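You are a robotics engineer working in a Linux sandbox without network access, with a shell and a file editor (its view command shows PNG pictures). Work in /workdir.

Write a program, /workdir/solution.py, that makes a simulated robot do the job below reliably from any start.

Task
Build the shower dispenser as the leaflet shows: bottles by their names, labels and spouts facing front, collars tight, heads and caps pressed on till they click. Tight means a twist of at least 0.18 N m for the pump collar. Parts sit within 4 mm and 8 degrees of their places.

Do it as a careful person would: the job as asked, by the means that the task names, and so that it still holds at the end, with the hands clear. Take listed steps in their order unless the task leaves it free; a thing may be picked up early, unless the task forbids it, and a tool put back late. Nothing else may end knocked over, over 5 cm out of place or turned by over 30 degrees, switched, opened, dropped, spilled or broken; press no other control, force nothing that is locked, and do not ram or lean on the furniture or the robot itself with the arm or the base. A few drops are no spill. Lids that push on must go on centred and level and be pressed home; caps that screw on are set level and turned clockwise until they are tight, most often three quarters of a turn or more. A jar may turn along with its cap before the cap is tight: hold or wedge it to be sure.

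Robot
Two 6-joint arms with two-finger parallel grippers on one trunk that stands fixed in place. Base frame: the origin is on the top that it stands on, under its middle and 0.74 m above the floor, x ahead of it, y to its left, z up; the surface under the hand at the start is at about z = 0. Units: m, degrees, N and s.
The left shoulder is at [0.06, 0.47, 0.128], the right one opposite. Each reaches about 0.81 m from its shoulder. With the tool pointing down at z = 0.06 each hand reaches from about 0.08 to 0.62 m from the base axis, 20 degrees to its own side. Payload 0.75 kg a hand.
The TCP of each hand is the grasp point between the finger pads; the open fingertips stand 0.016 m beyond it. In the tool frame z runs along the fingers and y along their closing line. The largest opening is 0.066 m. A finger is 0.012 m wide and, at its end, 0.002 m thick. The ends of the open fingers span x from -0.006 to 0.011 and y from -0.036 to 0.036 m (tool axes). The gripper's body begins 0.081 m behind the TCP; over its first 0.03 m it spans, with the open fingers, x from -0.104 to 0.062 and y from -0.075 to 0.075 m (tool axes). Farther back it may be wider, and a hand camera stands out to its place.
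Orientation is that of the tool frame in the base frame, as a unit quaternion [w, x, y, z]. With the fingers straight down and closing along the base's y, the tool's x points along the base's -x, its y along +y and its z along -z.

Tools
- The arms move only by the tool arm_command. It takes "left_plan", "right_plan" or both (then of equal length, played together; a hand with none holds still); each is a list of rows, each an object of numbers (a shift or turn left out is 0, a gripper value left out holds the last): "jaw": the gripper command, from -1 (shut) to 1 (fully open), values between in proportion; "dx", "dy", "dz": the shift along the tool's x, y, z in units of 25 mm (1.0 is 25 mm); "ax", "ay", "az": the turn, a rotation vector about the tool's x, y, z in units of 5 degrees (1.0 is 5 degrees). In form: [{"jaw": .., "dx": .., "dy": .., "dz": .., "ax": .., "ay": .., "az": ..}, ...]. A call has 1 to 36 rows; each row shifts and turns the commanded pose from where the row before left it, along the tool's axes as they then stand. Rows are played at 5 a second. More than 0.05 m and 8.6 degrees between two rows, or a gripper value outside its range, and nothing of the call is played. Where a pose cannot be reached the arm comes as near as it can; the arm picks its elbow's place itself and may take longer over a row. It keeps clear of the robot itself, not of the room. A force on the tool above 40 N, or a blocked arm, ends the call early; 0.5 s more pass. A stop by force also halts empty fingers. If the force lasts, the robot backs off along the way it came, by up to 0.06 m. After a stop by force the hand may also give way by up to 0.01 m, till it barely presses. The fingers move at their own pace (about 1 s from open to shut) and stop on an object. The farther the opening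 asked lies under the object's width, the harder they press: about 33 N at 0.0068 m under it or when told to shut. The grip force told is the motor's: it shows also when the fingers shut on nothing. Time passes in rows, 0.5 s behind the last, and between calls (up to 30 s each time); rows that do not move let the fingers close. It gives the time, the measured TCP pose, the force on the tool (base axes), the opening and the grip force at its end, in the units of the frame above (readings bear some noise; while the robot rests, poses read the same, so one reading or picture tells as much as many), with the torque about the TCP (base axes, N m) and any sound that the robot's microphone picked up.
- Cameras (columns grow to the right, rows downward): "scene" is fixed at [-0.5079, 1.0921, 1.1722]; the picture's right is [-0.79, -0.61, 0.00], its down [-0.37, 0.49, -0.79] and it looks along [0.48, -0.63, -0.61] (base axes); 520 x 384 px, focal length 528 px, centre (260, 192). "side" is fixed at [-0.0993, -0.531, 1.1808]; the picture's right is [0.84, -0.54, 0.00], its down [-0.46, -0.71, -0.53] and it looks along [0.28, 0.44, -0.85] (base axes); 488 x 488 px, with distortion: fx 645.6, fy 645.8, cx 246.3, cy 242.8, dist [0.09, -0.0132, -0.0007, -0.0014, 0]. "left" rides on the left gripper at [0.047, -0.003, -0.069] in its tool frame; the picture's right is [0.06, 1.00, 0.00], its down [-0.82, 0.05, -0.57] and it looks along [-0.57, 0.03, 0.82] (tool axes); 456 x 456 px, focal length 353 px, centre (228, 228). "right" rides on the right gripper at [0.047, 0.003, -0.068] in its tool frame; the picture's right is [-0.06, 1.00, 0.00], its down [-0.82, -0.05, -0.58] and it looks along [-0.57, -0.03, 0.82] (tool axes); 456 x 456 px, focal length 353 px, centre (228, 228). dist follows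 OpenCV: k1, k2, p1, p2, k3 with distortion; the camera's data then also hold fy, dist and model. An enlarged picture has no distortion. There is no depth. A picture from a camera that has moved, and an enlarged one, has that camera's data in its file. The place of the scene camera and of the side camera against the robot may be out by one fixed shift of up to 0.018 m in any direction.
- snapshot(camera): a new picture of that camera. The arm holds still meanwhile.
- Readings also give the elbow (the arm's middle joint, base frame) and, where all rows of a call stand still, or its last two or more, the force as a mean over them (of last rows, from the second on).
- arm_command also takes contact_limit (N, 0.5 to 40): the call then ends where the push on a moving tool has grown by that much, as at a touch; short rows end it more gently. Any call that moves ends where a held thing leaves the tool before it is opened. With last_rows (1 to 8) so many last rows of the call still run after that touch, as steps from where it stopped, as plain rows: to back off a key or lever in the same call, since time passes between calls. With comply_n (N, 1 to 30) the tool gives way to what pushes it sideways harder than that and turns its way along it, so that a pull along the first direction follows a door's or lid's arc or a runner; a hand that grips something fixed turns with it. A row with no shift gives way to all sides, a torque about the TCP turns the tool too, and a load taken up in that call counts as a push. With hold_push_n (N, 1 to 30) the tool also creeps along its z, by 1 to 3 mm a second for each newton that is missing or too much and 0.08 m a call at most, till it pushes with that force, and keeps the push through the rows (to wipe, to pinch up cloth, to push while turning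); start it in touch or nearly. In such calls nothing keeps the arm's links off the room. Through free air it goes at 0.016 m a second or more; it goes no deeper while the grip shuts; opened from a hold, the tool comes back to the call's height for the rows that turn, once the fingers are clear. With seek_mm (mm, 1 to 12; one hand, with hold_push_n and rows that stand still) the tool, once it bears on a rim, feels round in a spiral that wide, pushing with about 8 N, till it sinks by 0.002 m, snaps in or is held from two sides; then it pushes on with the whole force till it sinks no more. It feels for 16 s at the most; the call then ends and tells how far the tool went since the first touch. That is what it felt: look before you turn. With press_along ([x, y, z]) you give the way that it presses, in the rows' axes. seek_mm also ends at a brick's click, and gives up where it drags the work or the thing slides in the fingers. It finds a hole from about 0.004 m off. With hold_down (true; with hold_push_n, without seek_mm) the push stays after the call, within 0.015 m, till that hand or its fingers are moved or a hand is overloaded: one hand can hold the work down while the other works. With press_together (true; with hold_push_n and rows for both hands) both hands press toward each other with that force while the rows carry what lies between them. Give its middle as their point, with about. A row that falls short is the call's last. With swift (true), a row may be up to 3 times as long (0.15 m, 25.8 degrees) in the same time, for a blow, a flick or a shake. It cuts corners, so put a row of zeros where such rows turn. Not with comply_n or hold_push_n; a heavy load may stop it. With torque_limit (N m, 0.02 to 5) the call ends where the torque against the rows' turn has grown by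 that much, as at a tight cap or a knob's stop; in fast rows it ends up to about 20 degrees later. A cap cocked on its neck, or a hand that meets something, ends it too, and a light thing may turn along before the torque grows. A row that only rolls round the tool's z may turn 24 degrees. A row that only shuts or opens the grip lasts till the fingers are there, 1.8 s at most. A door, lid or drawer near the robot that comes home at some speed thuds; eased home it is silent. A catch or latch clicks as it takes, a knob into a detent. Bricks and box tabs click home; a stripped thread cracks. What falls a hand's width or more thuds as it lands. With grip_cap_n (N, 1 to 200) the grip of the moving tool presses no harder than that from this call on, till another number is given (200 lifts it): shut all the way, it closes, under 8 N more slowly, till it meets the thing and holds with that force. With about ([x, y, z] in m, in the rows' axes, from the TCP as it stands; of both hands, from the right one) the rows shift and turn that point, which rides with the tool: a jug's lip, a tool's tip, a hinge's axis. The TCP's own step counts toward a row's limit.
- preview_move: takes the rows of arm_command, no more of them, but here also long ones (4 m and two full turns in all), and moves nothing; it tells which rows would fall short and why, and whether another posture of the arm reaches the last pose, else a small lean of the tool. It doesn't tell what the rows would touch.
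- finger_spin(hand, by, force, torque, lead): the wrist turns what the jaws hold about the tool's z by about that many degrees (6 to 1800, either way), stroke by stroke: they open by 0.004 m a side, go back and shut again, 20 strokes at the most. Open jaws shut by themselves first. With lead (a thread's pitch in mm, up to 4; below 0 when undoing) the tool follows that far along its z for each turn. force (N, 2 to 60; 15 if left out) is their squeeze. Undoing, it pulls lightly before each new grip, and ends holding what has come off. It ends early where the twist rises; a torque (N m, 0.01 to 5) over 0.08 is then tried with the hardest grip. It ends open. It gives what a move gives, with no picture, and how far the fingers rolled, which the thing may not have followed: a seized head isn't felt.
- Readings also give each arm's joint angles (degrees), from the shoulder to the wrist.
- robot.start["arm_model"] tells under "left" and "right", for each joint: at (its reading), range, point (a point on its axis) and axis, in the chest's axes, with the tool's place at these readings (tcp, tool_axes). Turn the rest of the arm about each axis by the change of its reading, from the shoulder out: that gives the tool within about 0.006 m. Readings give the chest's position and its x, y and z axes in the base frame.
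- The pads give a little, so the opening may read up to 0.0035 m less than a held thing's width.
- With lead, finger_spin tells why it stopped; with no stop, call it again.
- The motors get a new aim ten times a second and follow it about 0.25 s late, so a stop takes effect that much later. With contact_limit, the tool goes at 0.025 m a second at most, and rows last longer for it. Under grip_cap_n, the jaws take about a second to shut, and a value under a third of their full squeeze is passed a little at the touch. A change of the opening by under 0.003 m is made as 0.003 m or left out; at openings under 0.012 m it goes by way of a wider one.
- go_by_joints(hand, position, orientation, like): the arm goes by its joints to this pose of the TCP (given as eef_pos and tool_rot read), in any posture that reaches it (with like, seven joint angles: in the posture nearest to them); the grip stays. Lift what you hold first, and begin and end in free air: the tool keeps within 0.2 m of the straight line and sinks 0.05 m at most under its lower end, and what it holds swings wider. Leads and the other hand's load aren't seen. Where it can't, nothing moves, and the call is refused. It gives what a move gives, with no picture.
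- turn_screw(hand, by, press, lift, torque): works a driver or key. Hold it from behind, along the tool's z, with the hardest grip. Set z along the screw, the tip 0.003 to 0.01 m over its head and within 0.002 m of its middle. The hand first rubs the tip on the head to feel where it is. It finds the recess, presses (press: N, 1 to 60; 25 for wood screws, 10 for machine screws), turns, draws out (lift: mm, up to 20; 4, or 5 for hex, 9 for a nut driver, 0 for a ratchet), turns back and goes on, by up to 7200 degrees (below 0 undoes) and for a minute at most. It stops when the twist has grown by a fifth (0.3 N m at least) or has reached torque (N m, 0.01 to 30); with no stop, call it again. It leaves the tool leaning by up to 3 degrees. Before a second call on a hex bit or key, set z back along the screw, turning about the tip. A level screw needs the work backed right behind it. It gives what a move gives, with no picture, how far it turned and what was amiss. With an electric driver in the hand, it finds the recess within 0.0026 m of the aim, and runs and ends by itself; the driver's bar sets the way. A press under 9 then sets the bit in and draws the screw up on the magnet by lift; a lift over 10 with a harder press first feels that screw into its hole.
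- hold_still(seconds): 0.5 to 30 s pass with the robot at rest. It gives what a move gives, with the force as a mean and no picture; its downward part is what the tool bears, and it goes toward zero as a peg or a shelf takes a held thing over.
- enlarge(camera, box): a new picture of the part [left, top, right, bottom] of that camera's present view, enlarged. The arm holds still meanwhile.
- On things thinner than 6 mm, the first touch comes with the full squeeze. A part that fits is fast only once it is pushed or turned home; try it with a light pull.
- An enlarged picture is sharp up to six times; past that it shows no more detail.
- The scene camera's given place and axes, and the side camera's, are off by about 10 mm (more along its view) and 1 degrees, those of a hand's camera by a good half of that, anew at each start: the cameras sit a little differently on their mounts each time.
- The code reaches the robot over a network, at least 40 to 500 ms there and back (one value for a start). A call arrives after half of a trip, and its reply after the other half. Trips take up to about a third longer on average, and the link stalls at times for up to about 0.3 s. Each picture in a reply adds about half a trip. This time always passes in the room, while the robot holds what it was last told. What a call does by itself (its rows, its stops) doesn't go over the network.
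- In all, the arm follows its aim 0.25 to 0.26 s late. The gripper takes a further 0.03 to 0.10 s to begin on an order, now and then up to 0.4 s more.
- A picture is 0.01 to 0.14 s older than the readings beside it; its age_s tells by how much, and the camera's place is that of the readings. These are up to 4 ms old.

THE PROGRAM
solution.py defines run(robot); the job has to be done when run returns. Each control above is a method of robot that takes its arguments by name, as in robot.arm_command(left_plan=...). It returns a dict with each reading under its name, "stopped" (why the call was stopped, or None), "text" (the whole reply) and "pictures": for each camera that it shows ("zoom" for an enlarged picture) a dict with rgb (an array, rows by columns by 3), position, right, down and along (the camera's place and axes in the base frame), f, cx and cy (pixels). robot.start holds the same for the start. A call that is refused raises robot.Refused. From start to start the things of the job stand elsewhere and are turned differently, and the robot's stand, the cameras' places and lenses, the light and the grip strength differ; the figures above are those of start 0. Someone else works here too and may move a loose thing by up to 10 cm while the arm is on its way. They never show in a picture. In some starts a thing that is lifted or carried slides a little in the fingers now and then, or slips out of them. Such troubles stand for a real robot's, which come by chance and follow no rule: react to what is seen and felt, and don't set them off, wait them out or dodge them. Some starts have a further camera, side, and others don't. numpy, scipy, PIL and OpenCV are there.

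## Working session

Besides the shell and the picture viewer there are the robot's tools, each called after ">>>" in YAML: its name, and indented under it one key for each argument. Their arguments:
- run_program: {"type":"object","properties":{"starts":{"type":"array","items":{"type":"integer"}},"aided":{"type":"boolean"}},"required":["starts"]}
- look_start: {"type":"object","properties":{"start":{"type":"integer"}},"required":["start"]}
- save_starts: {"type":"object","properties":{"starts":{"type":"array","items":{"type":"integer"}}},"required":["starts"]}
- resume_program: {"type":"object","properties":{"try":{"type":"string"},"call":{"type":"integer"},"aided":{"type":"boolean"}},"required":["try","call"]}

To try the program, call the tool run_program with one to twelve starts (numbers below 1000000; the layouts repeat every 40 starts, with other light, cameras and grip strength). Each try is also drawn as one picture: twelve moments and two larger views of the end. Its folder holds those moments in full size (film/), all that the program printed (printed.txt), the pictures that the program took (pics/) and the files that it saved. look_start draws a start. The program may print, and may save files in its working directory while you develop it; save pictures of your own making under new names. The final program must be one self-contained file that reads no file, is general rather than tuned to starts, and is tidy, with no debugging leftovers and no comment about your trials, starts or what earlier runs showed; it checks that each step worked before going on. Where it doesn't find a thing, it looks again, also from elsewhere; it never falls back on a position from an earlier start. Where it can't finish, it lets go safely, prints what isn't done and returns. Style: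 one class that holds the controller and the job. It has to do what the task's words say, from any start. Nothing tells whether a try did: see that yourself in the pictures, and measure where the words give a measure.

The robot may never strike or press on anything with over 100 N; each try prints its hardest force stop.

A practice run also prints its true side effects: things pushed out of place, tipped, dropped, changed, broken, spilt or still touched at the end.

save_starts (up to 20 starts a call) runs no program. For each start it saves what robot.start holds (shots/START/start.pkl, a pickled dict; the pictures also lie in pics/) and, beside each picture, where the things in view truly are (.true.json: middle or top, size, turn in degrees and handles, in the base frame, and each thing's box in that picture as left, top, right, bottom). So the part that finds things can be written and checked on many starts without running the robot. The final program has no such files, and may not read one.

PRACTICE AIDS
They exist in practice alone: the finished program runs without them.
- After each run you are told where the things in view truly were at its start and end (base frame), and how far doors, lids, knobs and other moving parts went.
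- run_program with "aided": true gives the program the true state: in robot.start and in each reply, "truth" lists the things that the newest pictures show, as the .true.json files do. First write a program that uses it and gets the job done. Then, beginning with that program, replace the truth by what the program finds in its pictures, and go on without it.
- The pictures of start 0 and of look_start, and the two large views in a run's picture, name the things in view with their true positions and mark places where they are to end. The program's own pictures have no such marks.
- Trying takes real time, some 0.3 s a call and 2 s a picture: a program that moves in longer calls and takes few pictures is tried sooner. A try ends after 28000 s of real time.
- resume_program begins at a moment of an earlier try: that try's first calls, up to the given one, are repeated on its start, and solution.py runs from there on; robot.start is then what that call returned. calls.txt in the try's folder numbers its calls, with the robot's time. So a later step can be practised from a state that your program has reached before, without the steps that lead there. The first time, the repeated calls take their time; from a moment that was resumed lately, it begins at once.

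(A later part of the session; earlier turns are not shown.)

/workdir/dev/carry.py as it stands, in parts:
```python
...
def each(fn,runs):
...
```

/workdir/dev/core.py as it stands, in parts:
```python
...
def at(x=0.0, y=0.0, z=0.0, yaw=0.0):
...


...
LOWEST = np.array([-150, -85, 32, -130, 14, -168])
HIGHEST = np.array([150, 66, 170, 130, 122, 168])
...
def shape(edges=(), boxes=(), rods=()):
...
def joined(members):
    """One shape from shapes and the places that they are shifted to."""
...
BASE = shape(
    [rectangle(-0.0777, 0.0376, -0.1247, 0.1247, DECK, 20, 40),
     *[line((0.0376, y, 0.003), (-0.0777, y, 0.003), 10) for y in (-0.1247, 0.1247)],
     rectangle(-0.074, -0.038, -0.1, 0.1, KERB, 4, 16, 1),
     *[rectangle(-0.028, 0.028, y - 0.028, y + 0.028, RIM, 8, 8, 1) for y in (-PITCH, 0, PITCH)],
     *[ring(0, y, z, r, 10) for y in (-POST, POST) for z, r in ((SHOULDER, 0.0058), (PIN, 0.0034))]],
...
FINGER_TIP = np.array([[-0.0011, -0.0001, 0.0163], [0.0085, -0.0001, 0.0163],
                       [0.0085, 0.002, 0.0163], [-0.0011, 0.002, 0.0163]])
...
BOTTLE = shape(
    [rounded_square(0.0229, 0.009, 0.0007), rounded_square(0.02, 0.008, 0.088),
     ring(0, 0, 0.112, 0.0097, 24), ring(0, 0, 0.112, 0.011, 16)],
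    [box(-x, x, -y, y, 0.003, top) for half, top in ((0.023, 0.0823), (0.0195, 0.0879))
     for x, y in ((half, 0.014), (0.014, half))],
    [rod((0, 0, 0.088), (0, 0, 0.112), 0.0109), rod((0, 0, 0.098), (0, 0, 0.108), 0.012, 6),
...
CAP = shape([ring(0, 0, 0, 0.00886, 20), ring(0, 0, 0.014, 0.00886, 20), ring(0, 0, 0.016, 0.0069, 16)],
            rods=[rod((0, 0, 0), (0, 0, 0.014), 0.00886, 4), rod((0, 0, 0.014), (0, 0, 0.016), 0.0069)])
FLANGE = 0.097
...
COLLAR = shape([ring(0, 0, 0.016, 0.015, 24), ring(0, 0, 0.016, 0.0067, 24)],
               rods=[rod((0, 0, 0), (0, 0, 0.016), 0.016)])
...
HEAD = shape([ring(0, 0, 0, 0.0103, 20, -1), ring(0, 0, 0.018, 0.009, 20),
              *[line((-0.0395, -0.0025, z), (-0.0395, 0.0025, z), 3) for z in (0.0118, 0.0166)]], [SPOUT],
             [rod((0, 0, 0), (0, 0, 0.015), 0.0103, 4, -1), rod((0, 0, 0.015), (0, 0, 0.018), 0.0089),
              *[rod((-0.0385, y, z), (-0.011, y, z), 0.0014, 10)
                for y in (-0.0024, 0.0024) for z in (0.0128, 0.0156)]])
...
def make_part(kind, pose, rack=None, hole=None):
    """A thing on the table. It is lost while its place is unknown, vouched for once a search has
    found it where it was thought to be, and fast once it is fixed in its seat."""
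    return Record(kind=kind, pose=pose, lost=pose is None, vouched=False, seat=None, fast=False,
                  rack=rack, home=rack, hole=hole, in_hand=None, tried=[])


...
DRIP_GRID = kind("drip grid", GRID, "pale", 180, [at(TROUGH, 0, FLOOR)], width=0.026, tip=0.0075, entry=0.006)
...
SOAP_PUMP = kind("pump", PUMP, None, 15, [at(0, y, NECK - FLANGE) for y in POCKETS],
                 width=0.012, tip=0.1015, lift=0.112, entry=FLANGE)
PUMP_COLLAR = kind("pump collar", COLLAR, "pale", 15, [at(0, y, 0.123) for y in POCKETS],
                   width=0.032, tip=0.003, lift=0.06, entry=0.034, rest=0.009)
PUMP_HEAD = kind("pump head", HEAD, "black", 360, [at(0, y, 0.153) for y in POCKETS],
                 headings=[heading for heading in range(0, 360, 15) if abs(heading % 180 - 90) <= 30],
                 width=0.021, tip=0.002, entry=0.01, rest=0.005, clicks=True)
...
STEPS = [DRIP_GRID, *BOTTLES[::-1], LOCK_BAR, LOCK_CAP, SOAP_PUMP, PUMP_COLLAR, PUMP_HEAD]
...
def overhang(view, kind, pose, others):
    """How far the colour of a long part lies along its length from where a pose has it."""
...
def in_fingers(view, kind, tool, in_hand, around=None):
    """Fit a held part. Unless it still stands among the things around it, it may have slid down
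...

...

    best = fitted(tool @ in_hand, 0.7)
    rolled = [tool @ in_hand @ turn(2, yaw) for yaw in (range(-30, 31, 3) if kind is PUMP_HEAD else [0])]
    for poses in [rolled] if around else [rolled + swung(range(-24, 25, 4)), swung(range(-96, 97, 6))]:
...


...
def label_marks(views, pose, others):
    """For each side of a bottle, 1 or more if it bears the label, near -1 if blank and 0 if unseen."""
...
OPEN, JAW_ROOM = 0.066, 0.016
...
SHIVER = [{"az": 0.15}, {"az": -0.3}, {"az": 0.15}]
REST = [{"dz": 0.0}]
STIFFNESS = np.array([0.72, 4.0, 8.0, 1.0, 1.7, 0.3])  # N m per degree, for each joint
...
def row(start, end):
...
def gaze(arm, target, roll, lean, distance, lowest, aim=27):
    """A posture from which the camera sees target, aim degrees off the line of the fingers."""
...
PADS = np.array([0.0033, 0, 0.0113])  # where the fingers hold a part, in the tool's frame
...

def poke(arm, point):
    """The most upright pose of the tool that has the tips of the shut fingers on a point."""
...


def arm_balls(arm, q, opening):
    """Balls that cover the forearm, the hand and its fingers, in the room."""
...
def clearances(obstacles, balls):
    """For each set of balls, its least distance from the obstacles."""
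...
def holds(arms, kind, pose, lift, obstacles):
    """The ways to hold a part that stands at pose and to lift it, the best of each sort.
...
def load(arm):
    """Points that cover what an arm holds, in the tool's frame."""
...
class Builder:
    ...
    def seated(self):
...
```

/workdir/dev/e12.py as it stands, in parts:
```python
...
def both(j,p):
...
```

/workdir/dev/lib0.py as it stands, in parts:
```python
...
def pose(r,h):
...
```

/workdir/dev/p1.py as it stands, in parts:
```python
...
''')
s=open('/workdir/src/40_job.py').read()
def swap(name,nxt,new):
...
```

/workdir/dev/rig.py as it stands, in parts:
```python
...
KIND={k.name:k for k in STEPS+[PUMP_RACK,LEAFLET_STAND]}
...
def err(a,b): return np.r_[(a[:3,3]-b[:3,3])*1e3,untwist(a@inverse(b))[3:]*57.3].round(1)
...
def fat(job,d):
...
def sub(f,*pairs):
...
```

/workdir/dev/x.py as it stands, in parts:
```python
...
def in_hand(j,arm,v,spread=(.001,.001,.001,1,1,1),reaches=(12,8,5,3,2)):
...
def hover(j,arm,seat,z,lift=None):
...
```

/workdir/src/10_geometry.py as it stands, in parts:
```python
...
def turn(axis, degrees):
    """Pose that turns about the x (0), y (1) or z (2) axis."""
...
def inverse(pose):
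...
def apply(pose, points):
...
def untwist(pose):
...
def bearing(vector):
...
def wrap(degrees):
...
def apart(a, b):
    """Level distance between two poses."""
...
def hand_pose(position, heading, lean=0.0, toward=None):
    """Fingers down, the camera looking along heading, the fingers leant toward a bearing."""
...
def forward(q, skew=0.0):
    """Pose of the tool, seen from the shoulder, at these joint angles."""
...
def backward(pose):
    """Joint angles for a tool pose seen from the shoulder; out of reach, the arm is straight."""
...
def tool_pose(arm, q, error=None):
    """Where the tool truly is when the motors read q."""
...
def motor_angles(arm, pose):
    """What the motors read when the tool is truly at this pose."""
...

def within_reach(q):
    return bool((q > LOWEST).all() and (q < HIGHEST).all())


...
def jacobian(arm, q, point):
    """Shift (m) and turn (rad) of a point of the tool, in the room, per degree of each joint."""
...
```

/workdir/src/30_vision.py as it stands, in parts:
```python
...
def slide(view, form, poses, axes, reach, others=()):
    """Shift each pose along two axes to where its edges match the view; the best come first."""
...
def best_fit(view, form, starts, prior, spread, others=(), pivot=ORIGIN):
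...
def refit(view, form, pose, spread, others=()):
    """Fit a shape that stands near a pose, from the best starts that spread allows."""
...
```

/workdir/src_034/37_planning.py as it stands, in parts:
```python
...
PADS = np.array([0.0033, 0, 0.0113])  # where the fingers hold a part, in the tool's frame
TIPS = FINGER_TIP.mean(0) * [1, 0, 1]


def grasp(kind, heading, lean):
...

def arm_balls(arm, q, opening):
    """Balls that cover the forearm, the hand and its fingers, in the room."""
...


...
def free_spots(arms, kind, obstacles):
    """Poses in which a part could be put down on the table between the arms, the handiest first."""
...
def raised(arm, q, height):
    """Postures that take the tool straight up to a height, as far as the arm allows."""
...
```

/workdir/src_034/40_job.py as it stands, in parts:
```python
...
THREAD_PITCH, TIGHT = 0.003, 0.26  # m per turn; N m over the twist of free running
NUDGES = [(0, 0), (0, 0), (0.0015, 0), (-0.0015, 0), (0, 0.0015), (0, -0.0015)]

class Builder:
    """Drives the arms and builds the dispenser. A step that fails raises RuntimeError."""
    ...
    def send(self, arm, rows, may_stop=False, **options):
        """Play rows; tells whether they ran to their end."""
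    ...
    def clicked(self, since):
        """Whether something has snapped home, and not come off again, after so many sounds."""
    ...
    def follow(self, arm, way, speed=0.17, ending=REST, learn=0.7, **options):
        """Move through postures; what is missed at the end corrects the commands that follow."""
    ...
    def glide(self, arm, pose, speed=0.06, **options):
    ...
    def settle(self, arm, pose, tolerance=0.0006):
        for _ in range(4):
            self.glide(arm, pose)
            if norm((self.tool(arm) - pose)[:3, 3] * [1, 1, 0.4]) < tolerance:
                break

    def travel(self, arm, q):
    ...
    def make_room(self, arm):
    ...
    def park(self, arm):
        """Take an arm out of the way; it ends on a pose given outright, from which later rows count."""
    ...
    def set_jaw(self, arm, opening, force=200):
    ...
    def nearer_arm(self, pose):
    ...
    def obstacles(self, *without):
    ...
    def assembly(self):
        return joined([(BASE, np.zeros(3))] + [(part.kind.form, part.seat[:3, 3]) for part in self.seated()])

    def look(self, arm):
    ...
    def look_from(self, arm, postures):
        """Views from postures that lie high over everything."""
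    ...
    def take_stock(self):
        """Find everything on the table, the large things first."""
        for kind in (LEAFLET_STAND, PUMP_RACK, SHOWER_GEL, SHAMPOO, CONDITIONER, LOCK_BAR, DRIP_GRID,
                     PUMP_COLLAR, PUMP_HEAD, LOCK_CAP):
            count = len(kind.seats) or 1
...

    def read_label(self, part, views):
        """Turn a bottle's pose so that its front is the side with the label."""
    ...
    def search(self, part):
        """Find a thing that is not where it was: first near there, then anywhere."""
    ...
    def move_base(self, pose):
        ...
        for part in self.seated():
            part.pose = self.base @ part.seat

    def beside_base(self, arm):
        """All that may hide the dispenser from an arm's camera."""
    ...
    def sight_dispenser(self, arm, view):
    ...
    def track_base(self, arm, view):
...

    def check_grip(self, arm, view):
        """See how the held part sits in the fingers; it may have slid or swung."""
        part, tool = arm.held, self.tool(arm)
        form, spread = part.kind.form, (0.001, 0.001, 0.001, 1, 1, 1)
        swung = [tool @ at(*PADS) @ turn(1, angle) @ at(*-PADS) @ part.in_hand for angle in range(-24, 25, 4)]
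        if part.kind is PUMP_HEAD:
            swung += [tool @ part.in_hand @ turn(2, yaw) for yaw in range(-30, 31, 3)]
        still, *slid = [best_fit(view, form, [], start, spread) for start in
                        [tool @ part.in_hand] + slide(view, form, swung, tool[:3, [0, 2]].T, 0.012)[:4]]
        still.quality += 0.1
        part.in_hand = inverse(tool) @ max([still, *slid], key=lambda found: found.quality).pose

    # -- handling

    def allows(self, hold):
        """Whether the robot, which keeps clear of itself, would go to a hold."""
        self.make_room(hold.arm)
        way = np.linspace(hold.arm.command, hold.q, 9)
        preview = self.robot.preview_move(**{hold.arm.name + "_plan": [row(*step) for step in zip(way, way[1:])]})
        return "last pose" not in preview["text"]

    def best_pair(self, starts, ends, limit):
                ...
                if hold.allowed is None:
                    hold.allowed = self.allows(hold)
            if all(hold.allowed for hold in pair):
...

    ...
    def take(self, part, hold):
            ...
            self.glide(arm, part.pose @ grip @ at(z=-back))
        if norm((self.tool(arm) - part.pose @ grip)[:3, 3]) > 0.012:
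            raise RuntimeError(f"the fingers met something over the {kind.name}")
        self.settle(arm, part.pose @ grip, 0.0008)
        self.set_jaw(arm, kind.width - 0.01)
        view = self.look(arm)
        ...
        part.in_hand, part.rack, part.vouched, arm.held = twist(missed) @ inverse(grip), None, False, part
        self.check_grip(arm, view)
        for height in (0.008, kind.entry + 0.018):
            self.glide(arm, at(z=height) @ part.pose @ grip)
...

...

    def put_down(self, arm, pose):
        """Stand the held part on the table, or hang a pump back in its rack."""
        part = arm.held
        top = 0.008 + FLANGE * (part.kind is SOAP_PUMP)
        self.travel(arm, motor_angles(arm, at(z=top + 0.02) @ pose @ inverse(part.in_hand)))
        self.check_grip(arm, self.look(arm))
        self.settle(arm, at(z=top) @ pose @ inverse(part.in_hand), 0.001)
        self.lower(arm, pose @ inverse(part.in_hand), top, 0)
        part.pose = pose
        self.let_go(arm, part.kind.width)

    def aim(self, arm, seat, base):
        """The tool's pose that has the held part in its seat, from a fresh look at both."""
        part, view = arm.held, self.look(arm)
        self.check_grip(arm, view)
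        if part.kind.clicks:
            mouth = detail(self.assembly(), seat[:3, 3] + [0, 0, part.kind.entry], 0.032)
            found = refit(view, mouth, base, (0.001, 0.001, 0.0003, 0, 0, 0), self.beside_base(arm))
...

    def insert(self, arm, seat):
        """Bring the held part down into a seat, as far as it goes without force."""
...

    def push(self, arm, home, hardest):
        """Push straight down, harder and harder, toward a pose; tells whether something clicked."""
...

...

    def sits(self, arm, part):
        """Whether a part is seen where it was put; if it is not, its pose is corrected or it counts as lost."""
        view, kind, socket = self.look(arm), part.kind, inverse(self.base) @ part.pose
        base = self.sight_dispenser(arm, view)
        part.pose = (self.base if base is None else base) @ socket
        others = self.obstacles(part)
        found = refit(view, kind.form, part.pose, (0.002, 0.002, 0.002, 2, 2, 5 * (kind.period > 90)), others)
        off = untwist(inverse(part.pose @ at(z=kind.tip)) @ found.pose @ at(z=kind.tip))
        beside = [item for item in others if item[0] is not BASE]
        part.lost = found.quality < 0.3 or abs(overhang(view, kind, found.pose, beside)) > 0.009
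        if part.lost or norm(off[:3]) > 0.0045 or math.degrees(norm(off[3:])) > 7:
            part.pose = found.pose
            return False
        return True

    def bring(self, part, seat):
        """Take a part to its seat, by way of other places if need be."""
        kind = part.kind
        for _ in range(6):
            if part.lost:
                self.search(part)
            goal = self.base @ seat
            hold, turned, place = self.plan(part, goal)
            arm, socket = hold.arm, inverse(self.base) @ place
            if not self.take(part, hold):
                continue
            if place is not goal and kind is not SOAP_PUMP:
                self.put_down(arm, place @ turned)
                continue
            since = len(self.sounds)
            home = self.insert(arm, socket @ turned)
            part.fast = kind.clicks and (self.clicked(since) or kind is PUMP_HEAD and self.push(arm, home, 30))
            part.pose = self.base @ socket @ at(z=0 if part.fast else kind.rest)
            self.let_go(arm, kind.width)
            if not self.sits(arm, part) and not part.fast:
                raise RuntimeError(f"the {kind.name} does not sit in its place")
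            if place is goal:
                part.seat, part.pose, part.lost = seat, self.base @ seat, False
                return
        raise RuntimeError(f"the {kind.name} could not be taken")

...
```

```bash
cd /workdir/dev && cat > q2.py <<'E'
"""q2.py RUN word: base fitted at entry height against the fit from lift height"""
from carry import *
def one(d0):
    j=load(d0+'/end.ck'); D={d['n']:d for d in pickle.load(open(d0+'/shots.pkl','rb'))}; out=[]; on=False; base=None; last=None
    for l in open(d0+'/log.txt'):
        w=l.split()
        if len(w)<2: continue
        n=int(w[0][1:]) if w[0][0]=='#' else 0
        if w[1]=='INSTALL':
            kind=KIND[' '.join(w[2:-2])]; on=kind.name.endswith(sys.argv[2]); seat=min(kind.seats,key=lambda s:abs(s[1,3]-float(w[-2])))
            if on: k=load(d0+'/%d.ck'%n)
        if not on: continue
        if w[1]=='plan': plan=' '.join(w[2:5]); base=None; last=None
        if w[1]=='sight_dispenser': v=fat(j,D[n]); base=v.pose@[r for f,r in D[n]['marks'] if f.bounds[1,1]>.12 and f.bounds[0,0]<-.07][-1]
        if w[1]=='grip' and base is not None: last=n
        if w[1]=='lower' and last:
            v=fat(j,D[last]); held=[(kind.form,v.pose@[r for f,r in D[last]['marks'] if np.allclose(f.bounds,kind.form.bounds,atol=.0015)][-1])]
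            form=joined([(BASE,np.zeros(3))]+[(shape(boxes=p.kind.form.boxes,rods=[(*r[:3],0,0) for r in p.kind.form.rods]) if p.kind is DRIP_GRID else p.kind.form,p.seat[:3,3]) for p in k.seated()])
            f=fit([v],form,base,(.001,.001,.0004,.1,.1,.3),(8,6,4,3,3),held)
            out.append('%s#%d %s %s q%.2f n%d %s'%(d0[-2:],last,plan,err(f.pose@seat,base@seat)[:3],f.quality,f.count,'B'*('BLOCKED' in l))); last=None
    return out
print('\n'.join(each(one,[sys.argv[1]])))
E
python3 q2.py 034 bottle | tr -s ' '
```

```text
t0#124 left 180 10 [ 0.2 0.3 -0.2] q0.79 n29 
t0#160 left 180 0 [-0.1 -0.2 0.3] q0.76 n86 
t0#199 left 180 0 [ 0.5 -0.6 0.7] q0.75 n140 
t1#130 right 0 30 [0.7 0.4 0.2] q0.74 n47 
t1#168 left 180 30 [ 2.1 0.2 -0.2] q0.62 n39 
t1#206 left 180 10 [0.2 0.9 0.1] q0.70 n222 B
t1#218 left 180 10 [0. 1. 0.2] q0.69 n215 
10#127 left 180 40 [ 0.2 0.1 -0.1] q0.83 n12 
10#165 left 180 20 [ 0.6 -0. -0.5] q0.59 n34 B
10#173 left 180 20 [ 0.5 -0. -0.5] q0.58 n36 B
10#181 left 180 20 [ 0.4 -0. -0.5] q0.50 n34 B
10#190 left 180 20 [ 0.4 -0. -0.5] q0.65 n34 B
10#198 left 180 20 [ 0.4 -0. -0.5] q0.46 n35 
10#238 left 180 10 [0. 0.6 0. ] q0.76 n154 
11#142 right 0 0 [-0.2 -0.2 -0.1] q0.89 n107 
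11#183 left 180 10 [ 0. -0. -0.] q0.53 n36 
11#224 left 180 0 [-0.3 -0.4 -0.1] q0.75 n80 
t2#126 left 180 10 [0. 0.1 0.2] q0.88 n26 B
t2#136 left 180 10 [-0. 0.4 0.2] q0.86 n27 
t2#174 left 180 0 [ 0.1 -0.1 0.3] q0.68 n110 
t2#211 left 180 0 [-0.2 0. 1. ] q0.68 n161 
t2#256 left 0 -20 [ 0.6 -0.2 -0.4] q0.79 n184 B
t2#265 left 0 -20 [ 0.6 0.1 -0.3] q0.82 n165 B
t2#275 left 0 -20 [ 0.5 -0.2 -0.2] q0.83 n163 B
t2#285 left 0 -20 [ 0.4 -0.1 -0.1] q0.81 n165 
t3#144 left 0 -20 [-0.4 -0.4 -0. ] q0.86 n167 B
t3#156 left 0 -20 [-0.2 -0.5 0.2] q0.85 n177 B
t3#168 left 0 -20 [-0.3 -0.7 0.1] q0.86 n141 B
t3#178 left 0 -20 [-0.3 -0.7 0. ] q0.86 n119 B
t3#190 left 0 -20 [-0.2 -0.6 0.2] q0.91 n123 B
t3#199 left 0 -20 [-0.3 -0.9 0. ] q0.90 n92 B
t3#209 left 0 -20 [0. 0. 0.] q0.00 n0 
t3#237 left 0 -20 [-0.2 -0.7 -0.1] q0.79 n178 B
t3#251 left 0 -20 [-0.1 -0.5 0.1] q0.82 n196 B
t3#264 left 0 -20 [-0.1 -0.3 -0.2] q0.80 n186 B
t3#276 left 0 -20 [ 0. -0.8 0.2] q0.94 n116 B
t3#290 left 0 -20 [-0.1 -0.7 -0.1] q0.92 n118 B
t3#304 left 0 -20 [-0.3 -0.8 0.1] q0.92 n115 B
t3#320 left 0 -20 [0. 0. 0.] q0.00 n0 
t3#350 left 180 30 [-0.3 0.1 -0.1] q0.93 n14 
t3#385 left 180 10 [ 0. 0.1 -0.2] q0.70 n67 
t3#420 left 180 0 [-0. -0.4 0.3] q0.77 n139 
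t4#121 left 180 0 [-0.3 -0.1 0. ] q0.93 n34 
t4#160 left 180 0 [ 0.4 -0.4 -0.2] q0.65 n58 B
t4#172 left 180 0 [ 0.3 -0.4 0.1] q0.59 n61 
t4#209 left 180 0 [-0.9 -0.5 -0.2] q0.66 n106 
t5#127 left 180 20 [ 0.2 -0.7 -0.2] q0.56 n16 
t5#164 left 0 0 [-0.1 -0.6 0.5] q0.89 n71 
t5#202 left 180 0 [-0.3 -0.6 0.3] q0.73 n132 
t6#161 right 0 0 [0.4 1.2 0.1] q0.78 n93 
t6#201 left 180 20 [ 0.7 -0. -0.4] q0.88 n29 
t6#237 left 180 10 [ 0.4 -0.2 -0.4] q0.69 n126 
t7#130 right 180 10 [ 1. 0. -0.1] q0.58 n19 
t7#170 left 0 -20 [ 0.3 0. -1.3] q0.87 n113 
t7#209 left 180 10 [ 0.9 -0.3 -0.3] q0.63 n101 
t8#121 left 180 20 [-0.2 -0.2 0.1] q0.98 n15 
t8#160 left 180 0 [ 0.1 -0.5 -0.5] q0.69 n117 
t8#196 left 180 0 [ 1.3 -0.7 -0.2] q0.57 n128 
t9#127 left 0 -20 [-0.4 -0.2 0.1] q0.89 n181 B
t9#135 left 0 -20 [-0.4 -0.2 -0.1] q0.84 n182 B
t9#147 left 0 -20 [-0.4 -0.1 -0.1] q0.84 n211 B
t9#160 left 0 -20 [ 0.4 -0.4 0.1] q0.80 n177 B
t9#167 left 0 -20 [ 0.3 -0.1 0.1] q0.89 n193 B
t9#175 left 0 -20 [ 0.3 -0.3 0.1] q0.80 n189 B
t9#188 left 0 -20 [-0.2 -0. 0.1] q0.96 n50 
t9#218 left 0 -20 [-0.1 -0.1 -0.2] q0.83 n205 
t9#258 left 180 10 [ 0.9 0. -0. ] q0.79 n56 
t9#295 left 180 0 [ 0. -0.1 -0.8] q0.66 n187 
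```

```bash
cd /workdir/dev && python3 - <<'E'
from rig import sub
sub('10','''def within_reach(q):
    return bool((q > LOWEST).all() and (q < HIGHEST).all())''','''def within_reach(q, slack=0):
    return bool((q > LOWEST - slack).all() and (q < HIGHEST + slack).all())''')
sub('24','''    found it where it was thought to be, and fast once it is fixed in its seat."""
    return Record(kind=kind, pose=pose, lost=pose is None, vouched=False, seat=None, fast=False,
                  rack=rack, home=rack, hole=hole, in_hand=None, tried=[])''','''    found it where it was thought to be, and done once it is fixed in its seat; till then it
    may stand proud of that."""
    return Record(kind=kind, pose=pose, lost=pose is None, vouched=False, seat=None, proud=kind.rest,
                  done=False, rack=rack, home=rack, hole=hole, in_hand=None, tried=[])''')
sub('32','''    rolled = [tool @ in_hand @ turn(2, yaw) for yaw in (range(-30, 31, 3) if kind is PUMP_HEAD else [0])]''',
'''    rolled = [tool @ in_hand @ turn(2, yaw) for yaw in range(-30, 31, 3) if kind is PUMP_HEAD]''')
sub('37','''def poke(arm, point):''','''def eased(in_hand):
    """A part's pose in the hand, swung back as far as the hand needs to stay clear of the table."""
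    lean = bearing([-in_hand[2, 2], in_hand[0, 2]])
    return at(*PADS) @ turn(1, lean - np.clip(lean, -42, 42)) @ at(*-PADS) @ in_hand


def poke(arm, point):''')
sub('40','''NUDGES = [(0, 0), (0, 0), (0.0015, 0), (-0.0015, 0), (0, 0.0015), (0, -0.0015)]''',
'''NUDGES = np.array([(0.0015, 0), (0, 0.0015), (0.003, 0)])  # along the tool's x and y, to find a seat''',
'''        for _ in range(4):
            self.glide(arm, pose)
            if norm((self.tool(arm) - pose)[:3, 3] * [1, 1, 0.4]) < tolerance:
                break
''','''        """Come to a pose exactly; tells whether the way down to it was free."""
        bias, held_up = arm.bias, 0
        for tries in range(8):
            self.glide(arm, pose)
            off = (self.tool(arm) - pose)[:3, 3]
            held_up = held_up + off[2] if off[2] > 0.0018 else 0
            if held_up > 0.009:
                arm.bias = bias
                return False
            if norm(off * [1, 1, 0.4]) < tolerance * max(1, tries / 2):
                break
        return True
''',
'''        return joined([(BASE, np.zeros(3))] + [(part.kind.form, part.seat[:3, 3]) for part in self.seated()])''',
'''        return joined([(BASE, np.zeros(3))]
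                      + [(part.kind.form, apply(part.seat, (0, 0, part.proud))) for part in self.seated()])''',
'''            part.pose = self.base @ part.seat

''','''            part.pose = self.base @ part.seat @ at(z=part.proud)

''',
'''    def check_grip(self, arm, view):
        """See how the held part sits in the fingers; it may have slid or swung."""
        part, tool = arm.held, self.tool(arm)
        form, spread = part.kind.form, (0.001, 0.001, 0.001, 1, 1, 1)
        swung = [tool @ at(*PADS) @ turn(1, angle) @ at(*-PADS) @ part.in_hand for angle in range(-24, 25, 4)]
        if part.kind is PUMP_HEAD:
            swung += [tool @ part.in_hand @ turn(2, yaw) for yaw in range(-30, 31, 3)]
        still, *slid = [best_fit(view, form, [], start, spread) for start in
                        [tool @ part.in_hand] + slide(view, form, swung, tool[:3, [0, 2]].T, 0.012)[:4]]
        still.quality += 0.1
        part.in_hand = inverse(tool) @ max([still, *slid], key=lambda found: found.quality).pose
''','''    def check_grip(self, arm, view, around=None):
        """See how the held part sits in the fingers."""
        part, tool = arm.held, self.tool(arm)
        part.in_hand = inverse(tool) @ in_fingers(view, part.kind, tool, part.in_hand, around).pose
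''',
'''    def allows(self, hold):
        """Whether the robot, which keeps clear of itself, would go to a hold."""
        self.make_room(hold.arm)
        way = np.linspace(hold.arm.command, hold.q, 9)
        preview = self.robot.preview_move(**{hold.arm.name + "_plan": [row(*step) for step in zip(way, way[1:])]})
        return "last pose" not in preview["text"]
''','''    def allows(self, arm, q):
        """Whether the robot, which keeps clear of itself, would go to a posture."""
        self.make_room(arm)
        way = np.linspace(arm.command, q, 9)
        preview = self.robot.preview_move(**{arm.name + "_plan": [row(*step) for step in zip(way, way[1:])]})
        return "last pose" not in preview["text"]

    def has_room(self, arm, tool, lift, margin):
        """Whether the hand could come down from a height to a pose and open there.

        A margin of 1 keeps well within the joints' limits and off the obstacles, -1 strains both."""
        low, high = motor_angles(arm, tool), motor_angles(arm, at(z=lift) @ tool)
        gap = clearances(self.obstacles(), [arm_balls(arm, low, arm.opening + 0.01)])[0]
        return within_reach(low, -6 * margin) and within_reach(high, -6 * margin) and gap > 0.004 * margin

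    def landing(self, arm, poses, in_hand, lift):
        """The first of some poses at which an arm can set down what it holds."""
        for pose in poses:
            tool = pose @ inverse(in_hand)
            if self.has_room(arm, tool, lift, 1) and self.allows(arm, motor_angles(arm, tool)):
                return pose
        raise RuntimeError(f"the {arm.held.kind.name} cannot be set down as it is held")
''',
'''hold.allowed = self.allows(hold)''','''hold.allowed = self.allows(hold.arm, hold.q)''',
'''        if norm((self.tool(arm) - part.pose @ grip)[:3, 3]) > 0.012:
            raise RuntimeError(f"the fingers met something over the {kind.name}")
        self.settle(arm, part.pose @ grip, 0.0008)
''','''        near = norm((self.tool(arm) - part.pose @ grip)[:3, 3]) < 0.012
        if not (near and self.settle(arm, part.pose @ grip, 0.0008)):
            raise RuntimeError(f"the fingers met something over the {kind.name}")
''',
'''        self.check_grip(arm, view)
        for height in (0.008''','''        self.check_grip(arm, view, self.obstacles())
        for height in (0.008''')
s=open('/workdir/src/40_job.py').read()
a=s.index('    def put_down('); b=s.index('    def aim(')
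s=s[:a]+'''    def put_down(self, arm, pose):
        """Stand the held part on the table, or hang a pump back in its rack."""
        part, hangs = arm.held, arm.held.kind is SOAP_PUMP

        def goal():
            return pose @ inverse(part.in_hand if hangs else eased(part.in_hand))

        top = 0.008 + FLANGE * hangs
        self.travel(arm, motor_angles(arm, at(z=top + 0.025) @ goal()))
        self.check_grip(arm, self.look(arm))
        self.glide(arm, at(z=top + 0.004) @ goal())
        self.settle(arm, at(z=top) @ goal(), 0.001)
        self.lower(arm, goal(), top, 0)
        part.pose, part.rack = pose, part.home
        self.let_go(arm, part.kind.width)

'''+s[b:]
a=s.index('    def insert('); b=s.index('    def push(')
s=s[:a]+'''    def hover(self, arm, seat):
        """Carry the held part over a seat and sight the base. Tells the base's pose and the seat,
        turned anew if the part has swung in the fingers till the hand has no room there."""
        part, kind = arm.held, arm.held.kind
        for searched in (False, False, True):
            self.travel(arm, motor_angles(arm, at(z=kind.lift) @ self.base @ seat @ inverse(part.in_hand)))
            view = self.look(arm)
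            self.check_grip(arm, view)
            if not self.has_room(arm, self.base @ seat @ inverse(part.in_hand), kind.entry + 0.014, -1):
                turns = [turn(2, yaw) for yaw in sorted(wrap(np.arange(0, 360, kind.period)), key=abs)]
                seat = inverse(self.base) @ self.landing(arm, self.base @ seat @ turns, part.in_hand, kind.lift)
            elif (base := self.track_base(arm, view)) is not None:
                return base, seat
            elif not searched:
                self.find_base(arm)
        return self.base, seat

    def insert(self, arm, seat):
        """Bring the held part down into a seat, as far as it goes without force."""
        part, kind = arm.held, arm.held.kind
        for nudge in NUDGES:
            base, seat = self.hover(arm, seat)
            goal = base @ seat @ inverse(part.in_hand)
            self.glide(arm, at(z=kind.lift) @ goal)
            for sign in (0, 1, -1):
                self.glide(arm, at(z=kind.entry + 0.014) @ goal)
                goal = at(*goal[:2, :2] @ nudge * sign) @ self.aim(arm, seat, base)
                if not self.has_room(arm, goal, kind.entry + 0.014, -1):
                    break
                self.glide(arm, at(z=kind.entry + 0.009) @ goal)
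                if self.settle(arm, at(z=kind.entry + 0.005) @ goal):
                    if self.lower(arm, goal, kind.entry + 0.005, kind.rest) < kind.rest + 0.003:
                        return
        raise RuntimeError(f"the {kind.name} does not go into its seat")

'''+s[b:]
open('/workdir/src/40_job.py','w').write(s)
E
grep -hE "push|press|sits" ../runs/034_start{0,6,10}/log.txt | grep -B2 "push tips" | tr -s ' ' | cut -c1-110 | grep -v '^--' | head -40
```

```text
#875 sits refit [ 0.5 -0.6 0.6 -1.6 0.4 0.8] q0.58 n83 
#878 press refit [-0.4 1.6 0.2 2.1 -0.2 2.4] q0.55 n87 
#895 push tips 7 [ 0.5 -0.1 1.1 0.9 0.5 -0.6] [-4.8, 6.8, 18.3] True
#934 sits refit [ 2. 0.3 -1. 1.6 1. 2.7] q0.62 n84 
#939 press refit [ 1.5 0.1 -0. 1.3 0.5 1.5] q0.54 n90 
#954 push tips 7 [ 0.6 -0.4 0.7 0.8 0.2 -0.4] [-1.6, 6.6, 17.2] True
#990 sits refit [-0.1 0.7 -1.2 0.4 -1.2 -0.8] q0.56 n87 
#993 press refit [-0.6 0.3 0.2 -2.7 -0.5 -2.4] q0.64 n91 
#1006 push tips 6 [ 0.8 0.2 0.6 -0.8 -0.1 -0.7] [-4.4, -11.3, 11.4] True
#342 sits refit [ 0.9 -0.1 0.8 -0.1 -0.1 -0. ] q0.79 n54 
#345 press refit [ 0.3 -0. 0.3 -0.3 -0.2 0. ] q0.75 n54 
#356 push tips 2 [ 0.4 0.2 0.6 -0. -0. -0.3] [4.3, -3.6, 15.8] True
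#1013 sits refit [-0. -0.1 -1.7 -0.1 0.7 0.6] q0.74 n88 
#1018 press refit [0.6 0.7 0.6 2. 0.2 1. ] q0.62 n90 
#1033 push tips 8 [ 0.7 -0.6 0. 0.6 0.3 0. ] [-0.1, 2.7, 22.4] True
#1069 sits refit [ 0.2 -0.6 -4.2 -0.2 1.3 0.1] q0.62 n91 
#1072 press refit [ 0. -0.6 -0.4 -0.9 -0.3 0.3] q0.55 n88 
#1084 push tips 5 [ 0. 0.1 0.6 -0.3 -0. -0.2] [0.9, 0.3, 17.6] True
#1121 sits refit [-1. -0.3 -0.8 0.7 -0.7 0.4] q0.80 n78 
#1124 press refit [ 0.2 -0.1 0.1 -1.8 -0.3 -0.1] q0.53 n87 
#1138 push tips 7 [ 0.1 -0.1 0.4 -0.8 0.2 0. ] [-3.5, -8.0, 16.6] True
#342 sits refit [-0.8 0.5 0. 0.4 -0.7 -0. ] q0.84 n54 
#345 press refit [ 0.2 0.4 0.1 0. -0.4 -0. ] q0.73 n54 
#360 push tips 6 [ 0.6 0.3 0.7 0. -0.1 0. ] [4.2, -5.5, 27.8] True
#920 sits refit [-0.2 0.1 -2.1 0.2 -0.2 0.1] q0.75 n65 
#925 press refit [-0.6 0.6 0.7 1.5 -0.1 0.9] q0.63 n91 
#937 push tips 5 [-0.2 1. 0.4 0.4 0.1 -0.2] [-1.1, 5.0, 13.8] True
#974 sits refit [-1.1 0.3 -1.6 0. 0.5 0.3] q0.74 n92 
#977 press refit [-0.6 0. -0.9 -0.1 -0.2 -0.8] q0.58 n91 
#991 push tips 7 [ 0.2 -0.4 0.8 -0.6 0.2 -0.5] [-3.5, -6.9, 15.7] True
#1026 sits refit [ 0.9 0.4 -0.6 1. 0.7 -0. ] q0.75 n91 
#1029 press refit [ 0.7 -0.5 -0.2 -2.3 0.8 -0.7] q0.59 n89 
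#1047 push tips 8 [ 0.4 -0.4 1.1 -0.8 0.3 -0.5] [-1.1, -4.1, 21.9] True
```

```bash
cd /workdir/dev && python3 - <<'E'
s=open('/workdir/src/40_job.py').read()
a=s.index('    def push(')
s=s[:a]+'''    def sits(self, arm, part):
        """Whether a part is seen where it was put; if not, its pose is corrected or it counts as lost."""
        view, kind, socket = self.look(arm), part.kind, inverse(self.base) @ part.pose
        base = self.sight_dispenser(arm, view)
        part.pose = (self.base if base is None else base) @ socket
        others = self.obstacles(part)
        found = refit(view, kind.form, part.pose, (0.002, 0.002, 0.002, 2, 2, 5 * (kind.period > 90)), others)
        off = untwist(inverse(part.pose @ at(z=kind.tip)) @ found.pose @ at(z=kind.tip))
        off[2] -= np.clip(off[2], -kind.rest, 0)
        beside = [item for item in others if item[0] is not BASE]
        part.lost = found.quality < 0.3 or abs(overhang(view, kind, found.pose, beside)) > 0.009
        if part.lost or norm(off[:3]) > 0.0045 or norm(np.degrees(off[3:]) / [7, 7, 5]) > 1:
            part.pose = found.pose
            return False
        return True

    def bring(self, part, seat):
        """Take a part to its seat, by way of other places if need be."""
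        kind = part.kind
        for _ in range(6):
            if part.lost:
                self.search(part)
            goal = self.base @ seat
            hold, turned, place = self.plan(part, goal)
            arm, socket = hold.arm, inverse(self.base) @ place
            if not self.take(part, hold):
                continue
            if place is not goal and kind is not SOAP_PUMP:
                self.put_down(arm, place @ turned)
                continue
            since = len(self.sounds)
            self.insert(arm, socket @ turned)
            part.pose = self.base @ socket @ at(z=kind.rest)
            self.let_go(arm, kind.width)
            part.done = kind.clicks and self.clicked(since)
            if not self.sits(arm, part) and not part.done:
                raise RuntimeError(f"the {kind.name} does not sit in its place")
            if place is goal:
                part.seat, part.proud, part.lost = seat, 0 if part.done else kind.rest, False
                return self.move_base(self.base)
        raise RuntimeError(f"the {kind.name} could not be taken")

    def set_aside(self, part):
        """Move a part that the hands could not get at once the dispenser stands beside it."""
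        def handy(pose, limit):
            ways = holds(self.arms, part.kind, pose, part.kind.lift, others)
            return self.best_pair(ways, ways, limit)[1] is not None

        for _ in range(6):
            if part.lost:
                self.search(part)
            others = self.obstacles(part) + [(kind.form, self.base @ seat) for kind in STEPS for seat in kind.seats]
            if handy(part.pose, 8):
                return
            spots = free_spots(self.arms, part.kind, others)
            hold, turned, place = self.plan(part, next((spot for spot in spots if handy(spot, 2)), spots[0]))
            if self.take(part, hold):
                self.put_down(hold.arm, place @ turned)

    # -- fastening

    def revisit(self, arm, part, viewpoint):
        """Find a seated part from the posture that viewpoint gives for its pose."""
        kind = part.kind
        self.set_jaw(arm, OPEN)
        for searched in (False, True):
            self.travel(arm, viewpoint(arm, part))
            view = self.look(arm)
            self.sight_dispenser(arm, view)
            found = refit(view, kind.form, part.pose, (0.002, 0.002, 0.002, 1.5, 1.5, 5 * (kind.period > 90)),
                          self.obstacles(part))
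            if found.quality > 0.45:
                part.pose = found.pose
                return
            if not searched:
                self.find_base(arm)
        part.seat, part.lost, part.done = None, True, False
        raise RuntimeError(f"the {kind.name} is no longer on its seat")

    def push(self, arm, home):
        """Push straight down, harder and harder, toward a pose, till something clicks."""
        since, drift = len(self.sounds), np.zeros(2)
        touch = at(z=self.tool(arm)[2, 3] - home[2, 3]) @ home
        for force in range(6, 55, 3):
            q = bearing_down(arm, motor_angles(arm, at(*-drift) @ touch), force)
            went = self.follow(arm, [q], 0.03, learn=0, may_stop=True)
            if self.clicked(since) or not went or self.tool(arm)[2, 3] < home[2, 3] - 0.003:
                break
            drift = (drift + 0.7 * (self.tool(arm) - touch)[:2, 3]).clip(-0.006, 0.006)

    def press(self, part):
        """Press a cap or a head home with the tips of the shut fingers."""
        arm, kind, since = self.nearer_arm(part.pose), part.kind, len(self.sounds)
        self.revisit(arm, part, over_top)
        top = (0, 0, kind.form.bounds[1, 2])
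        home = poke(arm, np.r_[apply(part.pose, top)[:2], apply(part.seat, top)[2]])
        self.set_jaw(arm, 0, 10)
        self.glide(arm, at(z=kind.rest + 0.011) @ home)
        self.settle(arm, at(z=kind.rest + 0.006) @ home)
        self.lower(arm, home, kind.rest + 0.006, 0)
        if not self.clicked(since):
            self.push(arm, home)
        self.follow(arm, [arm.q], learn=0)
        self.glide(arm, at(z=0.035) @ home)
        self.set_jaw(arm, OPEN)
        if not self.clicked(since):
            raise RuntimeError(f"the {kind.name} did not click")

    def spin(self, arm, degrees, step):
        """Turn the wrist clockwise, following the thread; tells the twist at the end."""
        count = max(1, round(degrees / step))
        for _ in range(count):
            arm.command = backward(forward(arm.command) @ at(z=THREAD_PITCH * step / 360, yaw=step))
        rows = [{"az": step / 5, "dz": THREAD_PITCH * step / 360 / 0.025}] * count
        self.send(arm, rows, may_stop=True, **({"torque_limit": 0.07} if step > 1 else {}))
        return self.twist_felt(arm)

    def twist_felt(self, arm):
        return -self.tool(arm)[:3, 2] @ self.reading[arm.name + "_ft_torque"]

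    def stroke(self, arm):
        """Turn the gripped collar as far as the wrist goes; tells whether it became tight."""
        gripped, running = arm.opening, [min(self.spin(arm, 2, 1), 0.1)]
        while arm.q[5] < 130 and arm.opening > gripped - 0.0015:
            felt = self.spin(arm, min(135 - arm.q[5], 48), 3)
            if self.reading["stopped"] or felt > np.median(running) + 0.08:
                for _ in range(8):
                    if self.spin(arm, 2, 1) > np.median(running) + TIGHT:
                        self.send(arm, REST * 3)
                        if self.twist_felt(arm) > np.median(running) + 0.8 * TIGHT:
                            return True
            else:
                running.append(felt)
        return False

    def tighten(self, part):
        """Screw a collar down, stroke by stroke, with the hand upright on its axis."""
        arm, width = self.nearer_arm(part.pose), part.kind.width
        self.revisit(arm, part, on_axis)
        self.set_jaw(arm, width + 0.009)
        for _ in range(10):
            self.follow(arm, [on_axis(arm, part, 0.02)], ending=SHIVER + REST)
            found = refit(self.look(arm), COLLAR, part.pose, (0.0015, 0.0015, 0.0015, 1, 1, 0), self.obstacles(part))
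            if found.quality < 0.5 or apart(found.pose, part.pose) > 0.003:
                raise RuntimeError("the collar has moved")
            part.pose = at(*apply(found.pose, (0, 0, 0.016)) - [0, 0, 0.016])
            if not self.settle(arm, tool_pose(arm, on_axis(arm, part, 0.001)), 0.0008):
                raise RuntimeError("the fingers met something over the collar")
            self.set_jaw(arm, 0)
            if abs(arm.opening - width) > 0.004:
                raise RuntimeError("the fingers did not close on the collar")
            self.follow(arm, [bearing_down(arm, arm.q, 3)], 0.03, learn=0)
            tight = self.stroke(arm)
            part.pose = at(z=-THREAD_PITCH * (arm.q[5] - WOUND_BACK) / 360) @ part.pose
            part.proud = part.pose[2, 3] - part.seat[2, 3]
            self.follow(arm, [arm.q], learn=0)
            self.set_jaw(arm, width + 0.009)
            self.glide(arm, self.tool(arm) @ at(z=-0.045 if tight else -0.02))
            if tight and part.proud > 0.0035:
                raise RuntimeError("the collar jams before it is down")
            if tight:
                return
        raise RuntimeError("the collar does not get tight")

    # -- the job

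    def free_hands(self):
        """After a mishap: back off, and stand down what is held."""
        for arm in self.arms:
            if arm.parked:
                continue
            part = arm.held
            if not part:
                self.set_jaw(arm, arm.opening + 0.008)
            rise = 0.04 + (part.kind.entry if part else 0)
            self.follow(arm, raised(arm, arm.q, min(self.tool(arm)[2, 3] + rise, 0.28)), 0.06, learn=0, may_stop=True)
            arm.bias = np.zeros(6)
            if part:
                self.check_grip(arm, self.look(arm))
                places, in_hand = free_spots([arm], part.kind, self.obstacles()), eased(part.in_hand)
                if part.kind is SOAP_PUMP:
                    places, in_hand = [part.home.pose @ part.hole], part.in_hand
                turns = [turn(2, yaw) for yaw in range(0, 360, part.kind.period)]
                self.put_down(arm, self.landing(arm, (place @ turned for place in places for turned in turns),
                                                in_hand, part.kind.entry + 0.03))

    def attempt(self, step, *arguments):
        for tries in range(5):
            try:
                if tries:
                    self.free_hands()
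                return step(*arguments)
            except (RuntimeError, self.robot.Refused) as trouble:
                if tries == 4:
                    raise RuntimeError(trouble) from trouble
                print("Trying again:", trouble)

    def in_seat(self, seat):
        return next((part for part in self.parts if part.seat is seat), None)

    def fix(self, part, seat):
        if part.seat is None:
            self.bring(part, seat)
        if part.kind is PUMP_COLLAR:
            self.tighten(part)
        elif part.kind.clicks and not part.done:
            self.press(part)
        part.done, part.proud = True, 0
        self.move_base(self.base)
        if part.kind is PUMP_HEAD:
            self.align(part)

    def align(self, part):
        self.revisit(self.nearer_arm(part.pose), part, over_top)

    def install(self, kind, seat):
        loose = [part for part in self.parts if part.kind is kind and part.seat is None]
        part = min(loose, key=lambda part: np.inf if part.lost else apart(part.pose, self.base @ seat))
        self.attempt(self.fix, part, seat)

    def check_labels(self):
        """Look at the bottles from the front, and turn any that shows no label there."""
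        arm, target = self.nearer_arm(self.base), apply(self.base, (-0.023, 0, 0.06))
        roll = wrap(bearing(self.base[:, 0]) - bearing(target - arm.shoulder))
        views = self.look_from(arm, [gaze(arm, target, roll, 0, 0.25, 0.2, 24)])
        for part in self.seated():
            if part.kind.form is BOTTLE and views:
                if label_marks(views, part.pose, self.obstacles(part))[0] < -0.25:
                    self.read_label(part, views)
                if part.pose[:3, 0] @ self.base[:3, 0] < 0.7:
                    part.seat, part.done = None, False

    def steps_left(self):
        return [(kind, seat) for kind in STEPS for seat in kind.seats
                if not any(part.seat is seat and part.done for part in self.parts)]

    def assemble(self, kinds):
        for kind, seat in self.steps_left():
            if kind in kinds:
                self.install(kind, seat)

    def build(self):
        self.attempt(self.prepare)
        self.attempt(self.take_stock)
        for part in self.parts:
            if part.kind.form in (CAP, COLLAR, HEAD) and not part.lost:
                self.attempt(self.set_aside, part)
        self.assemble([DRIP_GRID, *BOTTLES])
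        self.attempt(self.check_labels)
        self.assemble(STEPS)

    def withdraw(self):
        if any(arm.held for arm in self.arms):
            self.free_hands()
        for arm in self.arms:
            self.park(arm)

    def work(self):
        for phase in (self.build, lambda: self.attempt(self.withdraw)):
            try:
                phase()
            except RuntimeError as trouble:
                print("Giving up:", trouble)
        left = [kind.name for kind, _ in self.steps_left()]
        print("Not fitted: " + ", ".join(left) if left else "The dispenser is built.")


def run(robot):
    Builder(robot).work()
'''
s=s.replace('''        """Find everything on the table, the large things first."""
''','''        """Find everything on the table, the large things first."""
        self.parts = []
''')
open('/workdir/src/40_job.py','w').write(s)
s=open('/workdir/src/37_planning.py').read()
s=s.replace('''def arm_balls(''','''def over_top(arm, part):
    """The posture from which a seated part is looked at before it is pressed."""
    return motor_angles(arm, at(z=0.03) @ poke(arm, apply(part.pose, (0, 0, part.kind.form.bounds[1, 2]))))


def on_axis(arm, part, height=0.04):
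    """Upright over a collar, with the fingertips so high over its foot and the wrist wound back."""
    point = part.pose[:3, 3] + [0, 0, height + TIPS[2]]
    return np.r_[motor_angles(arm, hand_pose(point, bearing(point - arm.shoulder)))[:5], WOUND_BACK]


def bearing_down(arm, q, force):
    """The posture to aim at for the fingers, held up at q, to press down with a force."""
    return q - np.degrees(jacobian(arm, q, PADS)[2]) * force / STIFFNESS


def arm_balls(''').replace('''TIPS = FINGER_TIP.mean(0) * [1, 0, 1]
''','''TIPS = FINGER_TIP.mean(0) * [1, 0, 1]
WOUND_BACK = -155  # the wrist's angle at the start of a stroke
''')
open('/workdir/src/37_planning.py','w').write(s)
E
```

```text
(no output)
```

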